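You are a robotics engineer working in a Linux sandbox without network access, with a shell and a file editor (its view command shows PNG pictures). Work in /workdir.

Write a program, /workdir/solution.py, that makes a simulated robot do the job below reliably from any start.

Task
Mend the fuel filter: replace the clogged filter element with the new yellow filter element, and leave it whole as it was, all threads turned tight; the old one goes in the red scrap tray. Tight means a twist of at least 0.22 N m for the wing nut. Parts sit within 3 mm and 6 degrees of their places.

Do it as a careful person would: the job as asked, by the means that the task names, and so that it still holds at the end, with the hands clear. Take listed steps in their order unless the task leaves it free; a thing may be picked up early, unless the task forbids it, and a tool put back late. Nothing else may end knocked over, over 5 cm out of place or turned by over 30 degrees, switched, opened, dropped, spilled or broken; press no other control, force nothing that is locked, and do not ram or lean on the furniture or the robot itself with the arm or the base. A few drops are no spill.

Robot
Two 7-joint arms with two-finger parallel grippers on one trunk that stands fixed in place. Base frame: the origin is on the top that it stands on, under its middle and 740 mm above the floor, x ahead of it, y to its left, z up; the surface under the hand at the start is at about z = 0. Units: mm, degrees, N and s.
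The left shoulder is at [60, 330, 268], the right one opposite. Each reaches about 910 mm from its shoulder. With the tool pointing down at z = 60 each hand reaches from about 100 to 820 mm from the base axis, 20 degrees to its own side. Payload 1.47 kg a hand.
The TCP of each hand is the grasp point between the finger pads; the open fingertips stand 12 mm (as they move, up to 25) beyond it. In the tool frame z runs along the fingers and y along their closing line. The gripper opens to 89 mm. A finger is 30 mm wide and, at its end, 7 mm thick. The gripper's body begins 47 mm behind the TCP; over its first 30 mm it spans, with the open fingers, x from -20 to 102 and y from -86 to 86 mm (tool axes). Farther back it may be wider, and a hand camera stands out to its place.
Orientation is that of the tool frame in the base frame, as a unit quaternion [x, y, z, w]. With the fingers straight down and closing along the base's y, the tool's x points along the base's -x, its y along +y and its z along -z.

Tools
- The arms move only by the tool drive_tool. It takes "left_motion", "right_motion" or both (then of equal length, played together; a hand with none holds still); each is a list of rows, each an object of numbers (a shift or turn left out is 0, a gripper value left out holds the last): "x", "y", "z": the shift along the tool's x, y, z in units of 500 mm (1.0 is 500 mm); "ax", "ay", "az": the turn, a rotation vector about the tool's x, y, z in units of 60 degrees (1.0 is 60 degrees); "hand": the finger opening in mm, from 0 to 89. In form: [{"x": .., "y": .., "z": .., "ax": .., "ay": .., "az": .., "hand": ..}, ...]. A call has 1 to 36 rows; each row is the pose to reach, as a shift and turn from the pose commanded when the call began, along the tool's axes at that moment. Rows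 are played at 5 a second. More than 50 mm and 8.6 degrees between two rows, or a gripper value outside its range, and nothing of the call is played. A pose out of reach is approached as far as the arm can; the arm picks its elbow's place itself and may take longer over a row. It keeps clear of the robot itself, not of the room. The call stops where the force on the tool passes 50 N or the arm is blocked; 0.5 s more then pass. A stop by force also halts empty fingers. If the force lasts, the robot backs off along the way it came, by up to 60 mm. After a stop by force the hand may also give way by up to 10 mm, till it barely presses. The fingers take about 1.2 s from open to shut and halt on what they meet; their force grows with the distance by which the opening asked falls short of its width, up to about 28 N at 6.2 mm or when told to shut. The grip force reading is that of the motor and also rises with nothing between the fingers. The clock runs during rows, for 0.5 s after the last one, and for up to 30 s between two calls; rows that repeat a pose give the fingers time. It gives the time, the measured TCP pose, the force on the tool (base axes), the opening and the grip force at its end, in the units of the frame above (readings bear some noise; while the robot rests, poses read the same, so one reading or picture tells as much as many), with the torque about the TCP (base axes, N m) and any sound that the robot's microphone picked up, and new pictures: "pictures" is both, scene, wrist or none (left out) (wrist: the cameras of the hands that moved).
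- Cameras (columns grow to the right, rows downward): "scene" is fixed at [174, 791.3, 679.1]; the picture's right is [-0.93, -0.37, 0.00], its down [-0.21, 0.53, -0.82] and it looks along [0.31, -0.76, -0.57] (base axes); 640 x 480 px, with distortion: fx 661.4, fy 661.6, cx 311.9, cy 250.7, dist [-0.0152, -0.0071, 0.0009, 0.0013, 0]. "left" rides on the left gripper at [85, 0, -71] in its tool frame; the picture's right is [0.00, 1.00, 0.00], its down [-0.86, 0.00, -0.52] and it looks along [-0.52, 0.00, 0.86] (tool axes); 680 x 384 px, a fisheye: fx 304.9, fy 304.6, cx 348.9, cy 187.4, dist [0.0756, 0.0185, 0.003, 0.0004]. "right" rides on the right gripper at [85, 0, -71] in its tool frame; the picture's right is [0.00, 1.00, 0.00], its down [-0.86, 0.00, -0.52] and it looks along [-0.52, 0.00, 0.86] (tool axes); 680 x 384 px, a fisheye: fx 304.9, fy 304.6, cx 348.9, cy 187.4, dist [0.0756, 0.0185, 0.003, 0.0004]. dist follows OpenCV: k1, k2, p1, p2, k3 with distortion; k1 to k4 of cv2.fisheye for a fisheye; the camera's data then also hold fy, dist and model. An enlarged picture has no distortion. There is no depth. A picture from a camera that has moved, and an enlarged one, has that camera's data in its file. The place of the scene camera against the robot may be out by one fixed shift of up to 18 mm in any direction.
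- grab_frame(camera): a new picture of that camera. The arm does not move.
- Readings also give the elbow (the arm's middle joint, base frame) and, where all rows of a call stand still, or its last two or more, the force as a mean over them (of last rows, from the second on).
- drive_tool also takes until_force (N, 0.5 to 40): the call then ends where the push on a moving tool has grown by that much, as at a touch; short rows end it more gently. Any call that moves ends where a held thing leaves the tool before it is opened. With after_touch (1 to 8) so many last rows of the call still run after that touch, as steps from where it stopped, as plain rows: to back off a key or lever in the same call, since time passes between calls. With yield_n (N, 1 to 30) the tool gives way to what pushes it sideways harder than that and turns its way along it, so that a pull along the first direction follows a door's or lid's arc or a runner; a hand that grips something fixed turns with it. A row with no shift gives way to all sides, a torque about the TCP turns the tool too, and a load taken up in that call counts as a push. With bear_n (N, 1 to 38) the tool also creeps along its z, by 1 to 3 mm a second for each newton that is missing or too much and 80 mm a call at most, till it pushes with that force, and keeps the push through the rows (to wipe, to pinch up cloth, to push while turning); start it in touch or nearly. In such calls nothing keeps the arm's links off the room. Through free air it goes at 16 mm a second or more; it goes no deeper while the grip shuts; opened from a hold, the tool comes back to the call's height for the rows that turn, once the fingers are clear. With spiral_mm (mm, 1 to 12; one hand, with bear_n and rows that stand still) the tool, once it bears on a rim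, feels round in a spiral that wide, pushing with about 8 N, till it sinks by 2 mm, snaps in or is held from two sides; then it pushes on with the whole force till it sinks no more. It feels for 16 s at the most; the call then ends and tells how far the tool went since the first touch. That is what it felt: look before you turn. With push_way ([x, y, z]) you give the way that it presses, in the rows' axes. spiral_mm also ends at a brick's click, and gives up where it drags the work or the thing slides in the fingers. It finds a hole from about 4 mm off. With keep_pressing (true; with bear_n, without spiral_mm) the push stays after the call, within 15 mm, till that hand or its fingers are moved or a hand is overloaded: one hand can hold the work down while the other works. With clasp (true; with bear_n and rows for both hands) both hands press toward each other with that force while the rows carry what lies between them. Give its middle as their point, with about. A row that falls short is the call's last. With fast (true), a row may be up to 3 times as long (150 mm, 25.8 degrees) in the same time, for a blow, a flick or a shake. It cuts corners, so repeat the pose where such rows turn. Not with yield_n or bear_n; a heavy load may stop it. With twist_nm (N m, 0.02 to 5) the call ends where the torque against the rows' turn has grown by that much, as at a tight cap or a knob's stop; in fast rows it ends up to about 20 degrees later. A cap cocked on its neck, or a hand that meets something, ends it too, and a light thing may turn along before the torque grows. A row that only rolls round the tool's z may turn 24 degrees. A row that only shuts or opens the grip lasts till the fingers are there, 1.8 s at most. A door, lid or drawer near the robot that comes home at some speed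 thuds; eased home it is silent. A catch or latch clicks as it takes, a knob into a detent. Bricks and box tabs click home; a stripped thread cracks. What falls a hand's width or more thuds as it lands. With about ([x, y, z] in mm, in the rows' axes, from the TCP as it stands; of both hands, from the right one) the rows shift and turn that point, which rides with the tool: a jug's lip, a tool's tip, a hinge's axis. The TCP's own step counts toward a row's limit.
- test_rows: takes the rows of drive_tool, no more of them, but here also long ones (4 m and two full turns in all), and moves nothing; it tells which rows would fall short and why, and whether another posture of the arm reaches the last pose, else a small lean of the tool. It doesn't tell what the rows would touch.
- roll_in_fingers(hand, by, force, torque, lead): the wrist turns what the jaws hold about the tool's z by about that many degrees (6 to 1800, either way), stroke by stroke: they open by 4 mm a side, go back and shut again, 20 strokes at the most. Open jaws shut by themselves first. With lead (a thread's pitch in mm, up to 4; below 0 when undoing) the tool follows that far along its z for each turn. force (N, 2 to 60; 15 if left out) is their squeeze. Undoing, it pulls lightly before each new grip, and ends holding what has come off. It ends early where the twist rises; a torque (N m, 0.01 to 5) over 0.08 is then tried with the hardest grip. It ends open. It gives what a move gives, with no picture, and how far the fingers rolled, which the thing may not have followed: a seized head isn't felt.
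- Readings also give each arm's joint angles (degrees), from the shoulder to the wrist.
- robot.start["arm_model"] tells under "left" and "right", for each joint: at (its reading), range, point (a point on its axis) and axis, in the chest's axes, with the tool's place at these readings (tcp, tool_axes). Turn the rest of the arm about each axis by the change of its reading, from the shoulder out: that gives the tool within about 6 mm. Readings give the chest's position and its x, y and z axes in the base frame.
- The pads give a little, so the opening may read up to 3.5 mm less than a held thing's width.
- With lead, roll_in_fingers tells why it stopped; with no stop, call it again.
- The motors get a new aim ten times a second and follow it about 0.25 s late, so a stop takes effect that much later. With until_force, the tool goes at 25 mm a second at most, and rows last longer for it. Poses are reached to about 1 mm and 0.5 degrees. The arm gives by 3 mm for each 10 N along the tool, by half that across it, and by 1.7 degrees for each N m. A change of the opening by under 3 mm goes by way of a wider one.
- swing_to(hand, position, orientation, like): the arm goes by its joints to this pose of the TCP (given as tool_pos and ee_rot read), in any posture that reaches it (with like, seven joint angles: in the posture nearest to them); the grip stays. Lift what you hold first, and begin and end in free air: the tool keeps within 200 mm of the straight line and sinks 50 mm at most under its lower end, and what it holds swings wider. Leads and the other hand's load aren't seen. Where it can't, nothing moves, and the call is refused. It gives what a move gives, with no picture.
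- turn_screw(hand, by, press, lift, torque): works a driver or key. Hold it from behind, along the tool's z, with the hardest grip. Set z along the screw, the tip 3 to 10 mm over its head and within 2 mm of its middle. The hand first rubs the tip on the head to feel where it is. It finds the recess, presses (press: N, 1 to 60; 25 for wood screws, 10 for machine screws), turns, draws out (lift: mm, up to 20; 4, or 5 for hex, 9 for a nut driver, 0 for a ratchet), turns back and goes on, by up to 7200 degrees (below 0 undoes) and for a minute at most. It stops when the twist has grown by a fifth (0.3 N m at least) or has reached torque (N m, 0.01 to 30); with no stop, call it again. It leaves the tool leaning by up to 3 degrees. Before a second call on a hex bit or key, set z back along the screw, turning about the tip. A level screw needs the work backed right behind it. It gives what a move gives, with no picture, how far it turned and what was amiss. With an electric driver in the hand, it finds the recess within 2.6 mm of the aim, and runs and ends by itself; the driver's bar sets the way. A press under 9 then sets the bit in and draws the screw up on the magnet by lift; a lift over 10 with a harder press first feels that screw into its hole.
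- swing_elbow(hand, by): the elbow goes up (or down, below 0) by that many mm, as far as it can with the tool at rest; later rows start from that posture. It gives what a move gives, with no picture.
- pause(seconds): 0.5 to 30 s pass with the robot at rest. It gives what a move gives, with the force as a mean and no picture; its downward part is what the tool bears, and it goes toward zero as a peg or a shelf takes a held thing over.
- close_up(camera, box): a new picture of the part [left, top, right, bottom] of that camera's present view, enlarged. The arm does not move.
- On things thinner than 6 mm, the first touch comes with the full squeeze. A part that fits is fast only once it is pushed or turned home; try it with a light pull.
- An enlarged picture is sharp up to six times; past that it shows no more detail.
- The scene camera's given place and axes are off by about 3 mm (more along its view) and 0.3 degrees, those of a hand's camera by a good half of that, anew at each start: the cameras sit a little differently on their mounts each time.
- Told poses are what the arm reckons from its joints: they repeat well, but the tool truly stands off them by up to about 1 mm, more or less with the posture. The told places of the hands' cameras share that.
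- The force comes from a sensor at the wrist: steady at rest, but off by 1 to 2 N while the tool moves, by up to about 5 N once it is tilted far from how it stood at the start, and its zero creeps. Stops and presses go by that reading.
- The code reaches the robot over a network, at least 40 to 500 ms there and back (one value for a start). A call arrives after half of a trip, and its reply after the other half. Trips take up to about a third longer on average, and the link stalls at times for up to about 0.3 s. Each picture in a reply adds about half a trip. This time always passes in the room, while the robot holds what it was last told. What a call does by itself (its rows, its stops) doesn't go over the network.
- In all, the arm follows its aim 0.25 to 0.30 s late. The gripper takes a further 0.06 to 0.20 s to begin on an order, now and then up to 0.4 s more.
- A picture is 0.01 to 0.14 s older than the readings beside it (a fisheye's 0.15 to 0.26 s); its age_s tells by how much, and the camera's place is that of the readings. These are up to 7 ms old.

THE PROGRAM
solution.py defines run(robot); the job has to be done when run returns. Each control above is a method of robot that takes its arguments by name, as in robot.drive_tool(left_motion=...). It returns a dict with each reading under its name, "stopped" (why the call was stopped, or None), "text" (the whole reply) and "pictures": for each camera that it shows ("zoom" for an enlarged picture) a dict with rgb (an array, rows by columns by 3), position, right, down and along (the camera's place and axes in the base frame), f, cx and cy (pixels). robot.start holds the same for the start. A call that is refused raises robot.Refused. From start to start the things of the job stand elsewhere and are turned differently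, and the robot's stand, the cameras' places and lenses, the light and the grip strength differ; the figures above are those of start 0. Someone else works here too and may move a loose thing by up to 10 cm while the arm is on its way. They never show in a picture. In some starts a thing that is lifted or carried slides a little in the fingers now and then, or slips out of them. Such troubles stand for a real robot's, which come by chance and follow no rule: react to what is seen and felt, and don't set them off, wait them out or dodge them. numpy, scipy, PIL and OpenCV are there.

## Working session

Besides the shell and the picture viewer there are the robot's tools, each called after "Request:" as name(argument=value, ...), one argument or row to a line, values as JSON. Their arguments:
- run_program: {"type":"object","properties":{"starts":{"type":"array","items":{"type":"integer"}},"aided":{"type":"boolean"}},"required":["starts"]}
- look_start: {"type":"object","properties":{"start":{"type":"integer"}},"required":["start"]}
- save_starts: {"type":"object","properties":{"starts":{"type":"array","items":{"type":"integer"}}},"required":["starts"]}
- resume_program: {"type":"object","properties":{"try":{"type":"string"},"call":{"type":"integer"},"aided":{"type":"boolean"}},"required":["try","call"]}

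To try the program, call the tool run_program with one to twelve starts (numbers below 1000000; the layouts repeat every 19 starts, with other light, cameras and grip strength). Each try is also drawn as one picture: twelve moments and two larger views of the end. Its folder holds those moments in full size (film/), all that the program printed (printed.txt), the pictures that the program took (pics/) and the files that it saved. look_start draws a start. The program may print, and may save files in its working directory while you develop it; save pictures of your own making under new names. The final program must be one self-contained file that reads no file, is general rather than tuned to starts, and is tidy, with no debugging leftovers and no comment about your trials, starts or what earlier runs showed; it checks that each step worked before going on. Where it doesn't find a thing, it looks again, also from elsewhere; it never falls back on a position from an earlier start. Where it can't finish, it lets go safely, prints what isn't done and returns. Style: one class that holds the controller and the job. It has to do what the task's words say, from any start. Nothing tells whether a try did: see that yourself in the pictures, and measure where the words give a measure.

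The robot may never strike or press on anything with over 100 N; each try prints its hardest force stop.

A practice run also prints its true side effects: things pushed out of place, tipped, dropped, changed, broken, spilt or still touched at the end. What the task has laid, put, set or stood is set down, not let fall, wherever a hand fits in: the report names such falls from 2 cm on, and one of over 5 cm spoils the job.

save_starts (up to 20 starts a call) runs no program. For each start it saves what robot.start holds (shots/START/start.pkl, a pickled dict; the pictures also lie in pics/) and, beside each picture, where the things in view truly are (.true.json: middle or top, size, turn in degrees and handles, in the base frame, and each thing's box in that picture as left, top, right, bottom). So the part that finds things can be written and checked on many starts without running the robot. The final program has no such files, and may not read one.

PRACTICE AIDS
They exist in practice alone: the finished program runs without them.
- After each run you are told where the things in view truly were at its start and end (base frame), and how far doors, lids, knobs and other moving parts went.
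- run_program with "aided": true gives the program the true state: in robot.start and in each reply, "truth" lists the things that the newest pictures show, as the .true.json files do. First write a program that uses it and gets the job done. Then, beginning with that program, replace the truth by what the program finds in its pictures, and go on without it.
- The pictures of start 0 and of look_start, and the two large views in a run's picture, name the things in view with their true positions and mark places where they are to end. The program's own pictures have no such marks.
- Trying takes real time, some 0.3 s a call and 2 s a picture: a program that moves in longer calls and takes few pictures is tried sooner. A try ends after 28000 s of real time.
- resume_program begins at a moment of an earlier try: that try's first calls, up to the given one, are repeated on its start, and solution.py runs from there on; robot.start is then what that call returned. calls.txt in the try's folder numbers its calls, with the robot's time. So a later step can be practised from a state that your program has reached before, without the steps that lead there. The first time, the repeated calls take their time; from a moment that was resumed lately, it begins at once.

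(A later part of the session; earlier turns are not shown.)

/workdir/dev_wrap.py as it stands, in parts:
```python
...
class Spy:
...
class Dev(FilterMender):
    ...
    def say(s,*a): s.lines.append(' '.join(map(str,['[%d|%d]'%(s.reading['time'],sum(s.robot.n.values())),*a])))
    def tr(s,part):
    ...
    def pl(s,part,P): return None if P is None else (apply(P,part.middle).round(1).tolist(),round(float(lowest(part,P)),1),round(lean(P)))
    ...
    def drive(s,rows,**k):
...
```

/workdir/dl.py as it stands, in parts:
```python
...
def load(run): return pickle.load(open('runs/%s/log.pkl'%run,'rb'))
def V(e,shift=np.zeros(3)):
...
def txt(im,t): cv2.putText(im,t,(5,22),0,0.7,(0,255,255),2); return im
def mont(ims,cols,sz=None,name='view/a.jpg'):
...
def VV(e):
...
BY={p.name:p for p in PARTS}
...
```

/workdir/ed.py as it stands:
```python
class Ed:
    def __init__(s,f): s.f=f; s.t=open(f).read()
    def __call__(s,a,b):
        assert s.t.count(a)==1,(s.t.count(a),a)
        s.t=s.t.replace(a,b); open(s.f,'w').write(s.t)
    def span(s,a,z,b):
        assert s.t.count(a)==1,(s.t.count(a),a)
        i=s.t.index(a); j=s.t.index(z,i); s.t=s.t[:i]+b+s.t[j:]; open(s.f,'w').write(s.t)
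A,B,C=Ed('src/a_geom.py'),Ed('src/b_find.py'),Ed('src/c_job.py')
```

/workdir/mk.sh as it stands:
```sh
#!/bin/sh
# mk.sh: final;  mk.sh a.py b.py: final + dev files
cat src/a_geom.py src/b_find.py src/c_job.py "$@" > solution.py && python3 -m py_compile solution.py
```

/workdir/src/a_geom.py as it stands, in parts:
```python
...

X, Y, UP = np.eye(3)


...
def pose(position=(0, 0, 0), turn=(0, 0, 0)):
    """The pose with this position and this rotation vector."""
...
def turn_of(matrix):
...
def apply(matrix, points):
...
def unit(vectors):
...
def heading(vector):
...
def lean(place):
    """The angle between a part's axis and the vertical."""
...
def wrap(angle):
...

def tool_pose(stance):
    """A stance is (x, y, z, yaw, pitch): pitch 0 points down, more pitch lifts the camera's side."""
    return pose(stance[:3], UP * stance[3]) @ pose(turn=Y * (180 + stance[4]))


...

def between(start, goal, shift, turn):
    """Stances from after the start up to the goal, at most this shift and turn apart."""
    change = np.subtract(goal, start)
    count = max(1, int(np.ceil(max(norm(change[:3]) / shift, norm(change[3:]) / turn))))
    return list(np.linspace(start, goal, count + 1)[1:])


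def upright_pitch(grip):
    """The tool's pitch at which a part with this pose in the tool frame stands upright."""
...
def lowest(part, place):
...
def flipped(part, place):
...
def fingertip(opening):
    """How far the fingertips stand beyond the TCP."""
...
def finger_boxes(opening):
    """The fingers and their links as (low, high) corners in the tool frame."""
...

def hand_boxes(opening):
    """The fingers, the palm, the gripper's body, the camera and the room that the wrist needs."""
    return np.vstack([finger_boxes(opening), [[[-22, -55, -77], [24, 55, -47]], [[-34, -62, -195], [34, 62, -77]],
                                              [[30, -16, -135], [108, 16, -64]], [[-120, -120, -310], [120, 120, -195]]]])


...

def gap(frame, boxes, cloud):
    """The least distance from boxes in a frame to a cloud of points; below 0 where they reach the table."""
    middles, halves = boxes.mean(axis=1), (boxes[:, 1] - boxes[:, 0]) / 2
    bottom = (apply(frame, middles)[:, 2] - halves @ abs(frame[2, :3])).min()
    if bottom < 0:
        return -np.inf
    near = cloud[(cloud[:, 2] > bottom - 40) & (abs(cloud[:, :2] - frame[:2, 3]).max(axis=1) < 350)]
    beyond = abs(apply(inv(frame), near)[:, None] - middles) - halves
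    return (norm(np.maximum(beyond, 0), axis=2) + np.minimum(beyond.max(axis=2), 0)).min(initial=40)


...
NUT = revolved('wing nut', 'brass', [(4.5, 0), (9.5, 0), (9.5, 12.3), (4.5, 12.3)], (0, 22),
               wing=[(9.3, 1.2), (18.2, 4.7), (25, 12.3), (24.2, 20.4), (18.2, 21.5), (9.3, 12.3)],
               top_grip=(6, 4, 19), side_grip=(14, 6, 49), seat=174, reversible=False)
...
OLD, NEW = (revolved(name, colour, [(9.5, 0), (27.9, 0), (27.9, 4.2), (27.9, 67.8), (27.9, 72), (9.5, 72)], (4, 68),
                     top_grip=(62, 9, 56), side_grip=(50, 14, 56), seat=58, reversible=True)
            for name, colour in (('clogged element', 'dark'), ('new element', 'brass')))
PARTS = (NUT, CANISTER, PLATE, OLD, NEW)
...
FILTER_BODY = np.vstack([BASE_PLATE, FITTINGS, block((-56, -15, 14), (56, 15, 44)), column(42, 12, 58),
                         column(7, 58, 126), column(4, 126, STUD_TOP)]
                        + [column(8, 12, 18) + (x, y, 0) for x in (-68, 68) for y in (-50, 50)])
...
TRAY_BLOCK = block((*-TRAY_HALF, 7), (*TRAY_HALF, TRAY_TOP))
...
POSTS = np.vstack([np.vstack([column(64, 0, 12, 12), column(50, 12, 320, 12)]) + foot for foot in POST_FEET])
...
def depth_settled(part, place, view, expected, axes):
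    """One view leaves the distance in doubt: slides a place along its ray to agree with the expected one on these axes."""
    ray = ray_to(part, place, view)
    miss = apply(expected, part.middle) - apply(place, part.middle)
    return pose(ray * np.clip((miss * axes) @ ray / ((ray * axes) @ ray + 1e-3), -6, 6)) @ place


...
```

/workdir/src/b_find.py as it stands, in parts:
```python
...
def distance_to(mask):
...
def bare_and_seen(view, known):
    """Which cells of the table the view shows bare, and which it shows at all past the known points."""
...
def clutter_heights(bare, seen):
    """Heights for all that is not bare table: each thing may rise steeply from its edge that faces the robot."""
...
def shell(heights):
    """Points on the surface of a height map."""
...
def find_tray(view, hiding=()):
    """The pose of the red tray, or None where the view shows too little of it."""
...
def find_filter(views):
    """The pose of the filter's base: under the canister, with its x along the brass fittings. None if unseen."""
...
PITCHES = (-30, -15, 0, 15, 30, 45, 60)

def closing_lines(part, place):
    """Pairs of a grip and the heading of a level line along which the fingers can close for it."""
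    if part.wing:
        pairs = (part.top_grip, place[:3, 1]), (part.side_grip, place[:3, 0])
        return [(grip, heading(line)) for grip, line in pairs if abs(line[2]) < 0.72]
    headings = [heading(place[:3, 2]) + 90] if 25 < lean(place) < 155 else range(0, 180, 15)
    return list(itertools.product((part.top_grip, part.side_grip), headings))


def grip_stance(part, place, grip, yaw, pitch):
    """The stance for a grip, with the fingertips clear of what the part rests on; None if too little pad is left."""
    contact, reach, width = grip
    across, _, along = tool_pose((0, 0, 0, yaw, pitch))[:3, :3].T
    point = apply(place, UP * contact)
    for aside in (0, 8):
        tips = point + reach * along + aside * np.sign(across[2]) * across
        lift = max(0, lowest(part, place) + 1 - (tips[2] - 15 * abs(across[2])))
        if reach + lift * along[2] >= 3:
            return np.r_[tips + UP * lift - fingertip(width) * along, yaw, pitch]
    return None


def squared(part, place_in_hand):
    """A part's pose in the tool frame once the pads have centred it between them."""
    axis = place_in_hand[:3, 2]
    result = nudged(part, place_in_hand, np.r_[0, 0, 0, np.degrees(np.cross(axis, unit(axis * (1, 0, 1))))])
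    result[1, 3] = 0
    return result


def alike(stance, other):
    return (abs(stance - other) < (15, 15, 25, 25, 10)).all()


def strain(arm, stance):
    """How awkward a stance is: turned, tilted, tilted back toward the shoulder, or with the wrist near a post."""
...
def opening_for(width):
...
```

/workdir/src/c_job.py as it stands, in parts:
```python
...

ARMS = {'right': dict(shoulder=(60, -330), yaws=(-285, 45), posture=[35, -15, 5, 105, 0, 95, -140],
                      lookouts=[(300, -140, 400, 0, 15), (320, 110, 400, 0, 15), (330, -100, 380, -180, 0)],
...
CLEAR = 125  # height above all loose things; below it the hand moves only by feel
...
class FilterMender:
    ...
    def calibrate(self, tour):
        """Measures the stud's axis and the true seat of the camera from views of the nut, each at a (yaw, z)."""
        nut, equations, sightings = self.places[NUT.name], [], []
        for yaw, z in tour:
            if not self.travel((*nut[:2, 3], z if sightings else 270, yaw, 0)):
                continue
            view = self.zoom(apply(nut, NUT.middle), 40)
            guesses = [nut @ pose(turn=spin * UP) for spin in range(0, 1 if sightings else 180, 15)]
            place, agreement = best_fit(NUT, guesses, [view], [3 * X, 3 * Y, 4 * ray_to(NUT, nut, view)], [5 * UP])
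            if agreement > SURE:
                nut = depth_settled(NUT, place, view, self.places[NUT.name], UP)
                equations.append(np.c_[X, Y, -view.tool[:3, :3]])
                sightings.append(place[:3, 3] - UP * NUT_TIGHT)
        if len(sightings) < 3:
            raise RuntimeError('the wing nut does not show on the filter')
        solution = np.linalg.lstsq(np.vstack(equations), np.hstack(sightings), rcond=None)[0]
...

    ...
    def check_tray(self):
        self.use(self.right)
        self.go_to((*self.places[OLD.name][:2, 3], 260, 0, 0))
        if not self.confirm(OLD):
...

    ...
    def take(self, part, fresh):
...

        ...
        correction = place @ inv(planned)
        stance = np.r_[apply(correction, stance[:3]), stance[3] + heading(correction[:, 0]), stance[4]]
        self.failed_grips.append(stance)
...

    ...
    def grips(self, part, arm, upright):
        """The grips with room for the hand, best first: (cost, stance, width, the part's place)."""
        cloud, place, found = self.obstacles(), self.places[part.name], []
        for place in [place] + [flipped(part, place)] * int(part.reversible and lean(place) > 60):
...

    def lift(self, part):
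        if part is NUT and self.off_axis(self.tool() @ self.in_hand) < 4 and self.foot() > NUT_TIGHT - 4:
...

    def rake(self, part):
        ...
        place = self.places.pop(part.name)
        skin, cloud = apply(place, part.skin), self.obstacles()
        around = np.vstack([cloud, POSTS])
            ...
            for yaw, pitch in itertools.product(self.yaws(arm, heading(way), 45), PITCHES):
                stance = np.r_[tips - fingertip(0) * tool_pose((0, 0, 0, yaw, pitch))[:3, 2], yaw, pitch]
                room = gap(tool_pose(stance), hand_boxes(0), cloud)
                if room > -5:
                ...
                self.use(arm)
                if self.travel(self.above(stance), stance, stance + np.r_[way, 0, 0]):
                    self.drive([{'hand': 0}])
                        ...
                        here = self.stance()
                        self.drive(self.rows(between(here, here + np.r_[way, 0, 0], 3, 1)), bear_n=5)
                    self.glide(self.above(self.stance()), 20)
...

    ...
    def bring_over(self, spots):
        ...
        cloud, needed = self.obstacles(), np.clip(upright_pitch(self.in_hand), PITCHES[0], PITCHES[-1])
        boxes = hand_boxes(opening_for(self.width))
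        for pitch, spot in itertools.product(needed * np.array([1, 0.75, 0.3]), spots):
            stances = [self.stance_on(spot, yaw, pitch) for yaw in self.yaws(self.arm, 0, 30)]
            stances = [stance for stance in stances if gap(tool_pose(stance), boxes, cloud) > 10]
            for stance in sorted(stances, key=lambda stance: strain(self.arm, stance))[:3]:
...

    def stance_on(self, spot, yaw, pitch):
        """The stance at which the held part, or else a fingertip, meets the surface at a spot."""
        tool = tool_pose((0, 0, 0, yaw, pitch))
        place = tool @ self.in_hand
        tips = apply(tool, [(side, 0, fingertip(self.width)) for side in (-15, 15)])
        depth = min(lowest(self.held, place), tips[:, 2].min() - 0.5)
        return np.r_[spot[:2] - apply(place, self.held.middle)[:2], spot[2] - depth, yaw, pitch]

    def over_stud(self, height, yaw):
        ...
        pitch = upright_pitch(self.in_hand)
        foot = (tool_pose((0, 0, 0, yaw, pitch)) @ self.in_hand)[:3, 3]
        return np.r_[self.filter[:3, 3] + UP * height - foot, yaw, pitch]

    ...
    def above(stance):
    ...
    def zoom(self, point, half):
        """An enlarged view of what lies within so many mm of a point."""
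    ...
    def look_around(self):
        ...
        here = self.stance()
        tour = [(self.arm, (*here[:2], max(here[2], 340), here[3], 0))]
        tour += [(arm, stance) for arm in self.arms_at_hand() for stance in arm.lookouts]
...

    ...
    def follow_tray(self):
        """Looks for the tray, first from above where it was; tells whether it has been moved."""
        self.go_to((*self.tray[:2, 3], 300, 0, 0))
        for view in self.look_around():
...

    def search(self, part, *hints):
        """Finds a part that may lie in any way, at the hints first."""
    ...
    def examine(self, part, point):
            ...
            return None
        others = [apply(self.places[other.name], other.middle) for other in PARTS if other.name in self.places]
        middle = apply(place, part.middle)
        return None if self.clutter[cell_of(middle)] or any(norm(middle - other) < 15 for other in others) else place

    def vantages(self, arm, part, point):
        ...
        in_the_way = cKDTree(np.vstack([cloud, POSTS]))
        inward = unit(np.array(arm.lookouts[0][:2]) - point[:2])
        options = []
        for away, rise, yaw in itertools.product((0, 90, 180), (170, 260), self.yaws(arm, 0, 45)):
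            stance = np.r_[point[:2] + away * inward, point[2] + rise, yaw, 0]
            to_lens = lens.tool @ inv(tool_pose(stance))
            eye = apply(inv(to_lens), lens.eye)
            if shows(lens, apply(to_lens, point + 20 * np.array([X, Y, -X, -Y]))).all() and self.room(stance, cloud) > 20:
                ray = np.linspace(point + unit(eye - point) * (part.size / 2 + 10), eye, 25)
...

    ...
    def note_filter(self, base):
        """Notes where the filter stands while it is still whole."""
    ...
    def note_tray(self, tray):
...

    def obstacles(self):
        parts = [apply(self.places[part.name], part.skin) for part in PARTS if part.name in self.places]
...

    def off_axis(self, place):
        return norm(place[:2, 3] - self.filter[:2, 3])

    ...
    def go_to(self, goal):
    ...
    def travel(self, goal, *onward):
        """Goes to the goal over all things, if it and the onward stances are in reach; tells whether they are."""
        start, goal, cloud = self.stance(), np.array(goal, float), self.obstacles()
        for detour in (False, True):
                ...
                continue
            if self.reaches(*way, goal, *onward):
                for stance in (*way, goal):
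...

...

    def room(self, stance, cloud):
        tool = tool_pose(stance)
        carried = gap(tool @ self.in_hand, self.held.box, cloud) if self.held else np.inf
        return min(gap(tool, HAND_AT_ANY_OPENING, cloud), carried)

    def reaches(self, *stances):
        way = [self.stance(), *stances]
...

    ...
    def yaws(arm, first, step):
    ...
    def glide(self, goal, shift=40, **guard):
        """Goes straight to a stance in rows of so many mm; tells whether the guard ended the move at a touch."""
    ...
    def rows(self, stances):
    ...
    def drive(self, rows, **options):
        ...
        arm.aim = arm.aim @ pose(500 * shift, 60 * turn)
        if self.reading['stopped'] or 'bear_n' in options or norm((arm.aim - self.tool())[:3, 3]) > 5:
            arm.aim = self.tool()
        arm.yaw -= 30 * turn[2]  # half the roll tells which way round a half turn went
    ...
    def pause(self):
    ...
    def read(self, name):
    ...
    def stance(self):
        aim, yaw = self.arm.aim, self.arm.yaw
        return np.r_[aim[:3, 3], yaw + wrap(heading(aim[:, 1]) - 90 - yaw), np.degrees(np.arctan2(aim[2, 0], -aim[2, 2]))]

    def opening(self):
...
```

View /workdir/view/a.jpg

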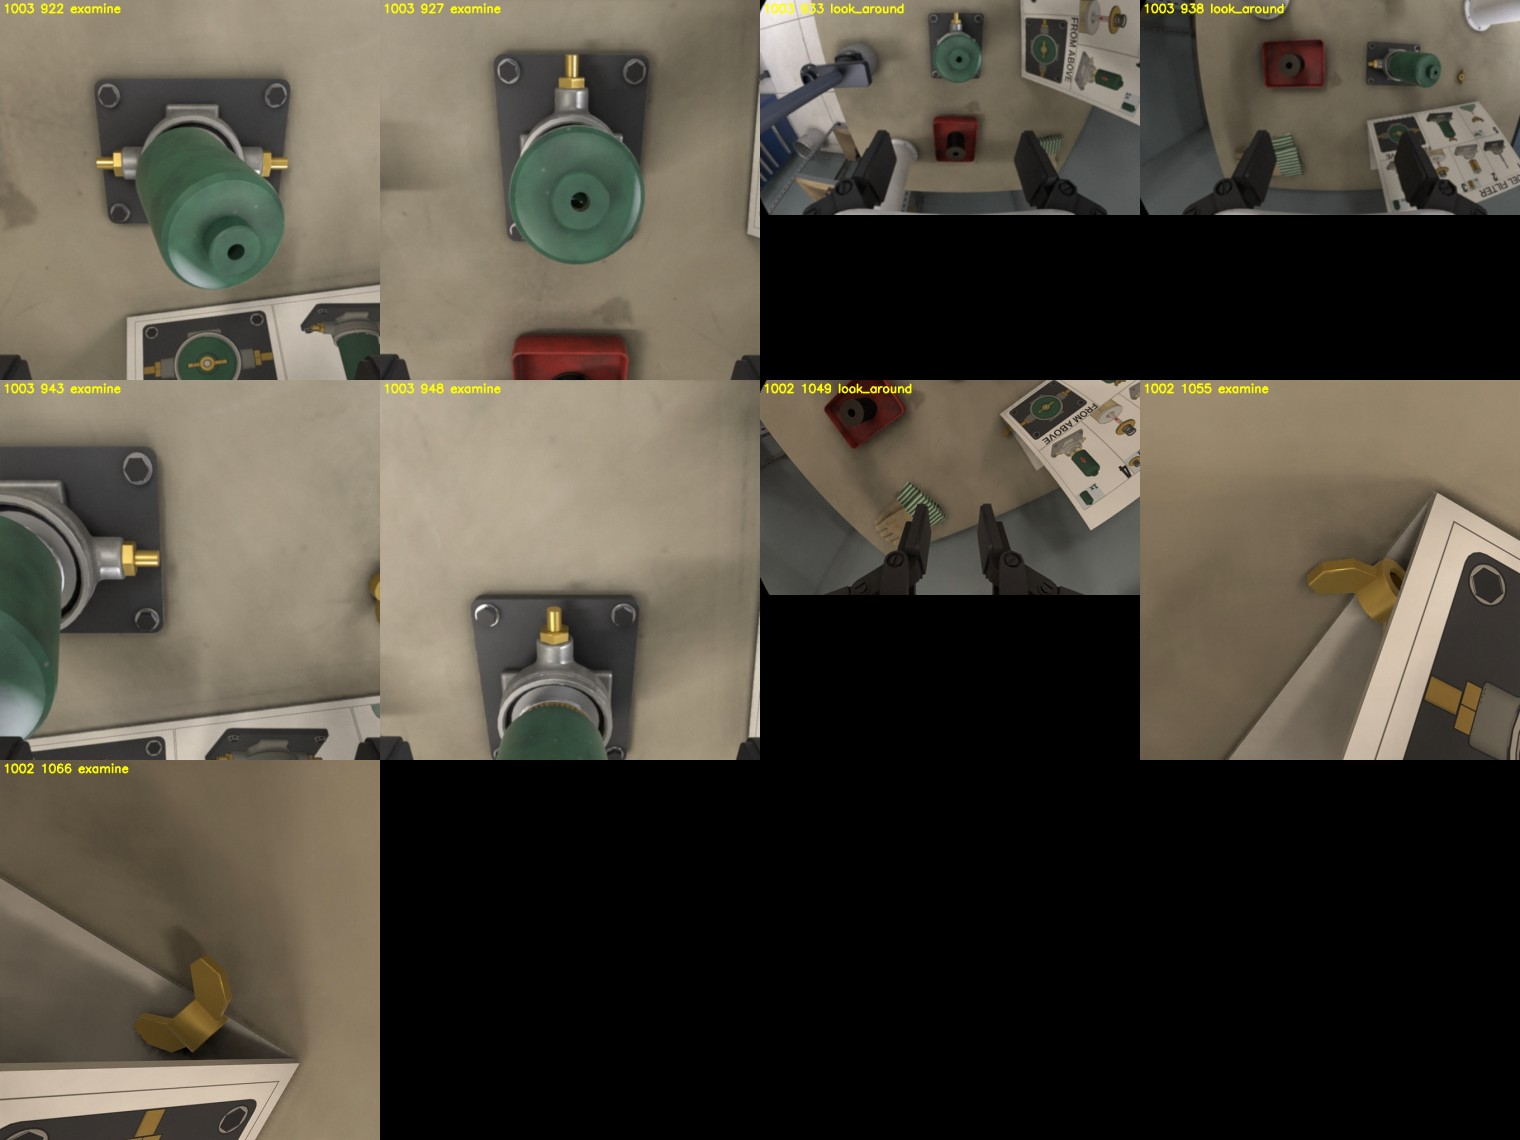

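```bash
cd /workdir && cp -r src src_020 && python - <<'E'
from ed import *
# ---- stances with roll
A.span('def tool_pose(stance):','def between(','''def stance_at(position, yaw=0, pitch=0, roll=0):
    """A stance is a place of the TCP: at rest it points down, pitch lifts the camera's side, roll one finger."""
    return np.r_[position, yaw, pitch, roll].astype(float)


def tool_pose(stance):
    return pose(stance[:3], UP * stance[3]) @ pose(turn=X * stance[5]) @ pose(turn=Y * (180 + stance[4]))


def raised(stance, by):
    return stance + stance_at(UP * by)


''')
A('X, Y, UP = np.eye(3)','X, Y, UP = np.eye(3)\nORIGIN = np.zeros(3)')
A.span('def hand_boxes(opening):','def gap(frame','''def hand_gap(arm, stance, opening, cloud):
    """The room that fingers, palm, body, camera and wrist have at a stance; None stands for any opening."""
    tool = tool_pose(stance)
    to_shoulder = unit(np.r_[arm.shoulder - stance[:2], 0] @ tool[:3, :2])
    boxes = [*finger_boxes(89 if opening is None else opening), [[-22, -55, -77], [24, 55, -47]],
             [[-34, -62, -195], [34, 62, -77]], [[30, -16, -135], [108, 16, -64]],
             np.r_[38 * to_shoulder, 0] + [[-85, -85, -310], [85, 85, -195]]]
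    return gap(tool, np.array(boxes + [[[-15, -52, -47], [15, 52, fingertip(18)]]] * (opening is None)), cloud)


''')
B.span('def closing_lines(part, place):','def squared(','''def closing_lines(part, place):
    """Pairs of a grip and a direction in which the fingers can close for it."""
    if part.wing:
        pairs = (part.top_grip, place[:3, 1]), (part.side_grip, place[:3, 0])
        return [(grip, side * line) for grip, line in pairs for side in (-1, 1) if abs(line[2]) < 0.72]
    headings = heading(place[:3, 2]) + np.array([90, 270]) if 25 < lean(place) < 155 else range(0, 360, 15)
    return [(grip, apply(pose(turn=UP * turn), X)) for grip in (part.top_grip, part.side_grip) for turn in headings]


def grip_stance(part, place, grip, attitude):
    """The stance for a grip, with the fingertips clear of what the part rests on; None if too little pad is left."""
    contact, reach, width = grip
    across, closing, along = tool_pose(attitude)[:3, :3].T
    point = apply(place, UP * contact)
    for aside in (0, 8):
        tips = point + reach * along + aside * np.sign(across[2]) * across
        bottom = tips[2] - 15 * abs(across[2]) - (width / 2 + 7) * abs(closing[2])
        lift = max(0, lowest(part, place) + 1 - bottom)
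        if reach + lift * along[2] >= 3:
            return attitude + stance_at(tips + UP * lift - fingertip(width) * along)
    return None


''')
B('(15, 15, 25, 25, 10)','(15, 15, 25, 25, 10, 10)')
C.span("ARMS = {'right'","SURE = ","""ARMS = {'right': dict(shoulder=np.array([60, -330]), yaws=(-285, 45), posture=[35, -15, 5, 105, 0, 95, -140],
                      lookouts=[stance_at((300, -140, 400), 0, 15), stance_at((320, 110, 400), 0, 15),
                                stance_at((330, -100, 380), -180)], rest=stance_at((300, -300, 400))),
        'left': dict(shoulder=np.array([60, 330]), yaws=(-15, 285), posture=[55, -55, -30, 120, -25, 105, -145],
                     lookouts=[stance_at((300, 380, 400), 0, 15), stance_at((330, 250, 380), 180)],
                     rest=stance_at((430, 560, 400)))}
""")
C("self.travel((*nut[:2, 3], z if sightings else 270, yaw, 0))","self.travel(stance_at((*nut[:2, 3], z if sightings else 270), yaw))")
C("self.go_to((*self.places[OLD.name][:2, 3], 260, 0, 0))","self.go_to(stance_at((*self.places[OLD.name][:2, 3], 260)))")
C("stance[3] + heading(correction[:, 0]), stance[4]]","stance[3] + heading(correction[:, 0]), stance[4:]]")
C.span("        cloud, place, found = self.obstacles(), self.places[part.name], []","    def lift(self, part):",'''        cloud, place, found = self.obstacles(slack=10), self.places[part.name], []
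        for place in [place] + [flipped(part, place)] * int(part.reversible and lean(place) > 60):
            for (grip, line), pitch in itertools.product(closing_lines(part, place), PITCHES):
                for yaw in self.yaws(arm, heading(line) - 90, 360):
                    stance = grip_stance(part, place, grip, stance_at(ORIGIN, yaw, pitch))
                    if stance is None:
                        continue
                    needed = upright_pitch(inv(tool_pose(stance)) @ place)
                    if upright != (abs(needed) < 8):
                        continue
                    room = hand_gap(arm, stance, opening_for(grip[2]), cloud)
                    lean_left = abs(needed - np.clip(needed, PITCHES[0], PITCHES[-1]))
                    unsuited = (grip is part.top_grip) != (lean(place) < 25)
                    failures = sum(alike(stance, other) for other in self.failed_grips)
                    if room > 1 and failures < 2:
                        cost = lean_left + 15 * unsuited + 10 * failures - 3 * min(room, 8) + strain(arm, stance)
                        found.append((cost, stance, grip[2], place))
        return sorted(found, key=lambda option: option[0])

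''')
C("skin, cloud = apply(place, part.skin), self.obstacles()","skin, cloud = apply(place, part.skin), self.obstacles(slack=10)")
C('''                stance = np.r_[tips - fingertip(0) * tool_pose((0, 0, 0, yaw, pitch))[:3, 2], yaw, pitch]
                room = gap(tool_pose(stance), hand_boxes(0), cloud)''','''                stance = stance_at(apply(tool_pose(stance_at(tips, yaw, pitch)), -fingertip(0) * UP), yaw, pitch)
                room = hand_gap(arm, stance, 0, cloud)''')
C("stance + np.r_[way, 0, 0]):","stance + stance_at(way)):")
C("here + np.r_[way, 0, 0], 3","here + stance_at(way), 3")
C('''        boxes = hand_boxes(opening_for(self.width))
''','')
C("if gap(tool_pose(stance), boxes, cloud) > 10]","if hand_gap(self.arm, stance, opening_for(self.width), cloud) > 10]")
C("        tool = tool_pose((0, 0, 0, yaw, pitch))\n        place = tool @ self.in_hand","        tool = tool_pose(stance_at(ORIGIN, yaw, pitch))\n        place = tool @ self.in_hand")
C("return np.r_[spot[:2] - apply(place, self.held.middle)[:2], spot[2] - depth, yaw, pitch]","return stance_at(spot - np.r_[apply(place, self.held.middle)[:2], depth], yaw, pitch)")
C("foot = (tool_pose((0, 0, 0, yaw, pitch)) @ self.in_hand)[:3, 3]","foot = (tool_pose(stance_at(ORIGIN, yaw, pitch)) @ self.in_hand)[:3, 3]")
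C("return np.r_[self.filter[:3, 3] + UP * height - foot, yaw, pitch]","return stance_at(self.filter[:3, 3] + UP * height - foot, yaw, pitch)")
C("(*here[:2], max(here[2], 340), here[3], 0))]","stance_at((*here[:2], max(here[2], 340)), here[3]))]")
C("self.go_to((*self.tray[:2, 3], 300, 0, 0))","self.go_to(stance_at((*self.tray[:2, 3], 300)))")
C("inward = unit(np.array(arm.lookouts[0][:2]) - point[:2])","inward = unit((arm.lookouts[0][:3] - point) * (1, 1, 0))")
C("stance = np.r_[point[:2] + away * inward, point[2] + rise, yaw, 0]","stance = stance_at(point + away * inward + rise * UP, yaw)")
C("and self.room(stance, cloud) > 20:","and hand_gap(arm, stance, None, cloud) > 20:")
C.span("    def obstacles(self):","    def off_axis(",'''    def obstacles(self, slack=0):
        """Points on all that is known; slack takes back so much of the margin that lies before the clutter."""
        fixed = [points + slack * X * (name == 'clutter') for name, points in self.fixtures.items()]
        return np.vstack(fixed + [apply(self.places[part.name], part.skin) for part in PARTS if part.name in self.places])

''')
C.span("        start, goal, cloud = self.stance(), np.array(goal, float), self.obstacles()","            if self.reaches(*way",'''        start, cloud = self.stance(), self.obstacles()
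        # A tilted hand that turns far would wind up the arm's joints, so it turns level on the way.
        levelled = max(abs(start[4]), abs(goal[4])) > 20 and abs(goal[3] - start[3]) > 30
        for stops in ([(start[:2] + goal[:2]) / 2] * int(levelled), [self.arm.lookouts[0][:2]]):
            for z in np.arange(max(min(start[2], goal[2]), CLEAR + 25), 480, 20):
                first, last = (raised(end, max(z - end[2], 0)) for end in (start, goal))
                way = [first, *(stance_at((*stop, z), end[3]) for stop in stops for end in (start, goal)), last]
                passed = [stance for a, b in zip(way, way[1:]) for stance in between(a, b, 25, 15)]
                if all(self.room(stance, cloud) > 15 for stance in passed):
                    break
            else:
                continue
''')
C.span("    def room(self, stance, cloud):","    def reaches(",'''    def room(self, stance, cloud):
        carried = gap(tool_pose(stance) @ self.in_hand, self.held.box, cloud) if self.held else np.inf
        return min(hand_gap(self.arm, stance, None, cloud), carried)

''')
C('''        if self.reading['stopped'] or 'bear_n' in options or norm((arm.aim - self.tool())[:3, 3]) > 5:
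''','''        miss = inv(arm.aim) @ self.tool()
        if self.reading['stopped'] or 'bear_n' in options or max(norm(miss[:3, 3]), norm(turn_of(miss))) > 5:
''')
C('''        return np.r_[aim[:3, 3], yaw + wrap(heading(aim[:, 1]) - 90 - yaw), np.degrees(np.arctan2(aim[2, 0], -aim[2, 2]))]''',
'''        return stance_at(aim[:3, 3], yaw + wrap(heading(aim[:, 1]) - 90 - yaw),
                         np.degrees(np.arctan2(aim[2, 0], -aim[2, 2])), np.degrees(np.arcsin(aim[2, 1])))''')
A("((ray * axes) @ ray + 1e-3)","max((ray * axes) @ ray, 0.3)")
C('''        others = [apply(self.places[other.name], other.middle) for other in PARTS if other.name in self.places]
        middle''','''        others = [apply(self.places[other.name], other.middle) for other in PARTS
                  if other.name in self.places and other.colour == part.colour]
        middle''')
E
cat > mkstate.py <<'E'
# usage: mkstate.py run time  -> state.py (dev only)
from dl import *
import base64,zlib
L=load(sys.argv[1]); t=float(sys.argv[2]); vs=[VV(e) for e in L[:4]]
e=[e for e in L if e['time']<=t][-1]; first=[x for x in L if x['tag']=='confirm'][0]
base=find_filter(vs); base[:2,3]=first['places']['canister'][:2,3]
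known=[apply(base,FILTER_BODY),POSTS]+[apply(P,BY[n].skin) for n,P in first['places'].items()]
tray=next(t for t in (find_tray(v,np.vstack(known)) for v in vs[::-1]) if t is not None); known=np.vstack(known+[apply(tray,TRAY_BLOCK)])
bare,seen=np.any([bare_and_seen(v,known) for v in vs],axis=0)
arms={h:[(x['shift'],x['tint']) for x in L if x['hand']==h][-1] for h in('left','right')}
S=dict(base=base,tray=tray,bare=bare,seen=seen,places=e['places'],arms=arms)
open('state.py','w').write('STATE=%r\n'%base64.b64encode(zlib.compress(pickle.dumps(S))).decode()+'''
def resumed(robot,cls=None,hand='right',yaw=0):
    import base64,zlib
    S=pickle.loads(zlib.decompress(base64.b64decode(STATE))); spy=Spy(robot)
    r=dict(spy.pause(seconds=0.5)); r['pictures']={h:spy.grab_frame(camera=h)['pictures'][h] for h in('left','right')}; spy.start=r
    d=(cls or Dev)(spy); d.note_filter(S['base']); d.note_tray(S['tray']); d.note_clutter(S['bare'],S['seen']); d.places=S['places']; d.wings=-90
    for a in d.arms: a.shift,a.tint=S['arms'][a.name]
    d.arm=getattr(d,hand); d.arm.yaw=yaw; d.arm.yaw=d.stance()[3]; return d
def finish(d):
    d.say(d.robot.n); pickle.dump(d.log,open('log.pkl','wb')); open('log.txt','w').write('\\n'.join(d.lines)+'\\n')
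''')
print(e['places'].keys())
E
python - <<'E'
from ed import *
C('''        self.bare, seen = np.any([bare_and_seen(view, known) for view in views], axis=0)
        heights = clutter_heights(self.bare, seen)
        self.clutter, self.fixtures['clutter'] = distance_to(heights == 0) > 15, shell(heights)
''','''        self.note_clutter(*np.any([bare_and_seen(view, known) for view in views], axis=0))
''')
C('''    def obstacles(self, slack=0):''','''    def note_clutter(self, bare, seen):
        """Notes where other things stand; what was not seen counts as the nearest cell that was."""
        heights = clutter_heights(bare, seen)
        nearest = ndimage.distance_transform_edt(~seen, return_distances=False, return_indices=True)
        self.bare, self.clutter = bare, distance_to(heights[tuple(nearest)] == 0) > 15
        self.fixtures['clutter'] = shell(heights)

    def obstacles(self, slack=0):''')
E
python mkstate.py 020_start1002 208
cat > y3.py <<'E'
# dev: wing-tip grip variants on a lying nut
def run(robot):
    d=resumed(robot,yaw=-90)
    try:
        hint=np.array([353,-178,10.])
        for roll_share,pitch,light,touch in [(1,0,0,1),(0,0,0,1),(1,0,1,1),(0.5,0,0,1),(1,0,0,0),(0,0,1,1)]:
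            d.search(NUT,hint); P=d.places[NUT.name]; d.say('nut',d.pl(NUT,P),P[:3,0].round(2))
            if lean(P)<45: break
            opts=[]
            for s in(-1,1):
                L=s*P[:3,0]
                for yaw in d.yaws(d.arm,heading(L)-90,360):
                    att=stance_at(ORIGIN,yaw,pitch,roll_share*np.degrees(np.arcsin(L[2]))); st=grip_stance(NUT,P,(16,30,49),att)
                    opts.append((-min(hand_gap(d.arm,st,60,d.obstacles()),10)+abs(yaw+90)/100,st))
            st=min(opts,key=lambda o:o[0])[1]; d.go_to(d.above(st)); d.drive([{'hand':58}]); d.glide(raised(st,8),10)
            if touch: d.glide(raised(st,-6),1,until_force=2); d.say('touch at',(d.tool()[2,3]-st[2]).round(1),d.read('ft_force')); d.glide(raised(d.stance(),2.0))
            else: d.glide(st)
            d.zoom(apply(P,NUT.middle),45); d.drive([{'hand':46 if light else 0}]); d.say('variant',roll_share,pitch,light,touch,st.round(),'opening',d.opening(),d.read('finger_force'),d.read('ft_force'),d.tr(NUT)); d.zoom(apply(P,NUT.middle),45)
            here=d.stance(); r=d.drive(d.rows(between(here,raised(here,12),3,5))); d.robot.pause(seconds=3); d.zoom(apply(P,NUT.middle)+12*UP,45); d.say('  lifted',r,d.opening(),d.tr(NUT))
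            d.drive(d.rows(between(d.stance(),raised(here,1),3,5))); d.drive([{'hand':66}]); d.glide(d.above(d.stance())); hint=np.array(d.tr(NUT)[0])
    except Exception: traceback.print_exc()
    finish(d)
E
./mk.sh dev_wrap.py state.py y3.py; python -c "import solution"; sed -n '118,123p' runs/020_start1002/calls.txt
```

```text
dict_keys(['clogged element', 'spring plate', 'canister', 'new element'])
118 205.8 s drive_tool
119 207.0 s pause
120 207.2 s close_up
121 215.5 s test_rows
122 219.9 s drive_tool
123 221.1 s drive_tool
```

Request:
resume_program(
  try="020_start1002",
  call=120,
  aided=true,
)

```text
start 1002: the program ran to its end; ended at 218 s after 13 calls; force stops 0; side effects: none; picture: runs/021_start1002/film.png
truly, at the start (base frame, mm): yellow filter element middle [245.0, 202.0, 36.0], turned -141.0 degrees; filter canister middle [305.0, -20.0, 108.0], turned -90.0 degrees; wing nut middle [305.0, -20.0, 177.0], turned -90.0 degrees; red scrap tray top [305.0, -305.0, 4.0], turned -90.0 degrees; leaflet middle [526.0, 183.0, 133.0], turned -78.0 degrees; scrap tray middle [305.0, -305.0, 18.0], turned -90.0 degrees
truly, at the end (base frame, mm): yellow filter element middle [245.0, 202.0, 36.0], turned -141.0 degrees; filter canister middle [305.0, -20.0, 108.0], turned -90.0 degrees; wing nut middle [353.0, -178.0, 9.0], turned -132.0 degrees; red scrap tray top [305.0, -305.0, 4.0], turned -90.0 degrees; scrap tray middle [305.0, -305.0, 18.0], turned -90.0 degrees; leaflet middle [526.0, 183.0, 133.0], turned -78.0 degrees; work gloves middle [633.0, -442.0, 13.0], turned -78.0 degrees
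Traceback (most recent call last):
  File "solution.py", line 1485, in run
    opts.append((-min(hand_gap(d.arm,st,60,d.obstacles()),10)+abs(yaw+90)/100,st))
                      ~~~~~~~~^^^^^^^^^^^^^^^^^^^^^^^^^^^
  File "solution.py", line 200, in hand_gap
    tool = tool_pose(stance)
  File "solution.py", line 64, in tool_pose
    return pose(stance[:3], UP * stance[3]) @ pose(turn=X * stance[5]) @ pose(turn=Y * (180 + stance[4]))
                ~~~~~~^^^^
TypeError: 'NoneType' object is not subscriptable
```

```bash
cd /workdir && python - <<'E'
from ed import *
Y3=Ed('y3.py')
Y3("st=grip_stance(NUT,P,(16,30,49),att)","st=manual(P,att)")
Y3("def run(robot):","""def manual(P,att):
    across,closing,along=tool_pose(att)[:3,:3].T; pt=apply(P,UP*14)
    low=pt[2]-15*abs(across[2])-31.5*abs(closing[2]); reach=(low-1)/-along[2]
    return att+stance_at(pt+(reach-fingertip(49))*along)
def run(robot):""")
E
./mk.sh dev_wrap.py state.py y3.py
```

```text
(no output)
```

Request:
resume_program(
  try="020_start1002",
  call=120,
  aided=true,
)

```text
start 1002: the program ran to its end; ended at 481 s after 170 calls; force stops 2, the hardest at 50 N; side effects: none; picture: runs/022_start1002/film.png
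truly, at the start (base frame, mm): yellow filter element middle [245.0, 202.0, 36.0], turned -141.0 degrees; filter canister middle [305.0, -20.0, 108.0], turned -90.0 degrees; wing nut middle [305.0, -20.0, 177.0], turned -90.0 degrees; red scrap tray top [305.0, -305.0, 4.0], turned -90.0 degrees; leaflet middle [526.0, 183.0, 133.0], turned -78.0 degrees; scrap tray middle [305.0, -305.0, 18.0], turned -90.0 degrees
truly, at the end (base frame, mm): yellow filter element middle [245.0, 202.0, 36.0], turned -141.0 degrees; filter canister middle [305.0, -20.0, 108.0], turned -90.0 degrees; wing nut middle [368.0, -168.0, 9.0], turned -140.0 degrees; red scrap tray top [304.0, -312.0, 4.0], turned -90.0 degrees; scrap tray middle [304.0, -312.0, 18.0], turned -90.0 degrees; leaflet middle [526.0, 183.0, 133.0], turned -78.0 degrees; work gloves middle [633.0, -442.0, 13.0], turned -78.0 degrees
```

```bash
cd /workdir && rm -f view/a.jpg && grep -v examine runs/022_start1002/log.txt | cut -c1-210; cat > t24.py <<'E'
from dl import *
L=[e for e in load(sys.argv[1]) if e['tag'] in sys.argv[2].split(',')]; a,b=map(int,sys.argv[3:5])
mont([txt(V(e).rgb[:,:,::-1].copy(),'%d %s w%.1f'%(e['time'],e['tag'],e['w'])) for e in L[a:b]],int(sys.argv[5]),int(sys.argv[6]))
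E
python t24.py 022_start1002 run 0 18 6 270
```

```text
[218|13] nut ([352.9, -178.7, 9.5], 0.0, 91) [0.64 0.71 0.28]
[234|18] touch at 6.0 [-0.4, 0.5, -0.4]
[238|22] variant 1 0 0 1 [ 351. -186.   32.  -42.    0.   16.] opening 0.0 22.1 [-1.2, -1.4, 4.0] ([355.0, -176.0, 9.0], -6.0, 90, -132.0)
[241|25]   stop stopped in row 3 (right hand): the held thing left the tool; [ 351. -186.   45.  -42.   -0.   16.] 0.0
[246|28]   lifted stopped in row 3 (right hand): the held thing left the tool; the commanded pose is now the measured one 0.0 ([355.0, -176.0, 9.0], -7.0, 90, -132.0)
[261|41] nut ([354.9, -176.7, 9.5], 0.0, 91) [0.64 0.71 0.29]
[280|46] touch at -2.1 [-0.1, 0.3, 0.3]
[284|50] variant 0 0 0 1 [ 357. -179.   24.  -42.    0.    0.] opening 49.2 27.2 [-0.5, -0.2, -0.4] ([355.0, -176.0, 9.0], -7.0, 90, -132.0)
[292|56]   lifted None 49.2 ([354.0, -177.0, 21.0], 5.0, 90, -132.0)
[306|69] nut ([355.0, -176.8, 9.5], 0.0, 91) [0.64 0.71 0.3 ]
[325|74] touch at -1.5 [-1.9, 0.2, 2.5]
[328|78] variant 1 0 1 1 [ 353. -184.   32.  -42.    0.   17.] opening 46.4 1.0 [-1.4, -1.4, 3.1] ([356.0, -176.0, 9.0], -7.0, 91, -132.0)
[336|84]   lifted None 46.0 ([356.0, -175.0, 9.0], -7.0, 90, -132.0)
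[351|97] nut ([356.3, -175.7, 9.5], 0.0, 90) [0.63 0.72 0.29]
[372|102] touch at -1.9 [-0.8, -0.3, 0.6]
[376|106] variant 0.5 0 0 1 [ 357. -180.   28.  -42.    0.    8.] opening 36.0 22.0 [-1.3, 0.4, 20.2] ([358.0, -176.0, 10.0], -7.0, 91, -136.0)
[384|112]   lifted None 33.2 ([357.0, -177.0, 21.0], 3.0, 91, -137.0)
[399|125] nut ([358.2, -177.7, 9.7], 0.0, 91) [0.73 0.61 0.3 ]
[422|133]   stop stopped in row 1 (right hand): the force on the tool passed  [ 359. -184.   37.  -50.    0.   18.] 14.0
[422|133] variant 1 0 0 0 [ 355. -185.   32.  -50.    0.   18.] opening 14.0 27.1 [-1.9, -0.8, 1.6] ([362.0, -174.0, 9.0], -7.0, 90, -140.0)
[424|136]   stop stopped in row 3 (right hand): the held thing left the tool; [ 356. -185.   40.  -50.    0.   18.] 0.0
[429|139]   lifted stopped in row 3 (right hand): the held thing left the tool; the commanded pose is now the measured one 0.0 ([367.0, -168.0, 9.0], -6.0, 90, -141.0)
[444|152] nut ([366.8, -168.6, 9.5], 0.0, 91) [0.73 0.62 0.29]
[464|157] touch at -2.0 [-0.6, 0.0, 0.3]
[468|161] variant 0 0 1 1 [ 369. -171.   24.  -50.    0.    0.] opening 49.2 6.7 [-1.0, 0.0, 0.2] ([367.0, -168.0, 9.0], -7.0, 90, -140.0)
[476|167]   lifted None 49.2 ([367.0, -168.0, 21.0], 5.0, 90, -140.0)
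[480|170] {'pause': 37, 'grab_frame': 2, 'test_rows': 18, 'drive_tool': 83, 'close_up': 30}
```

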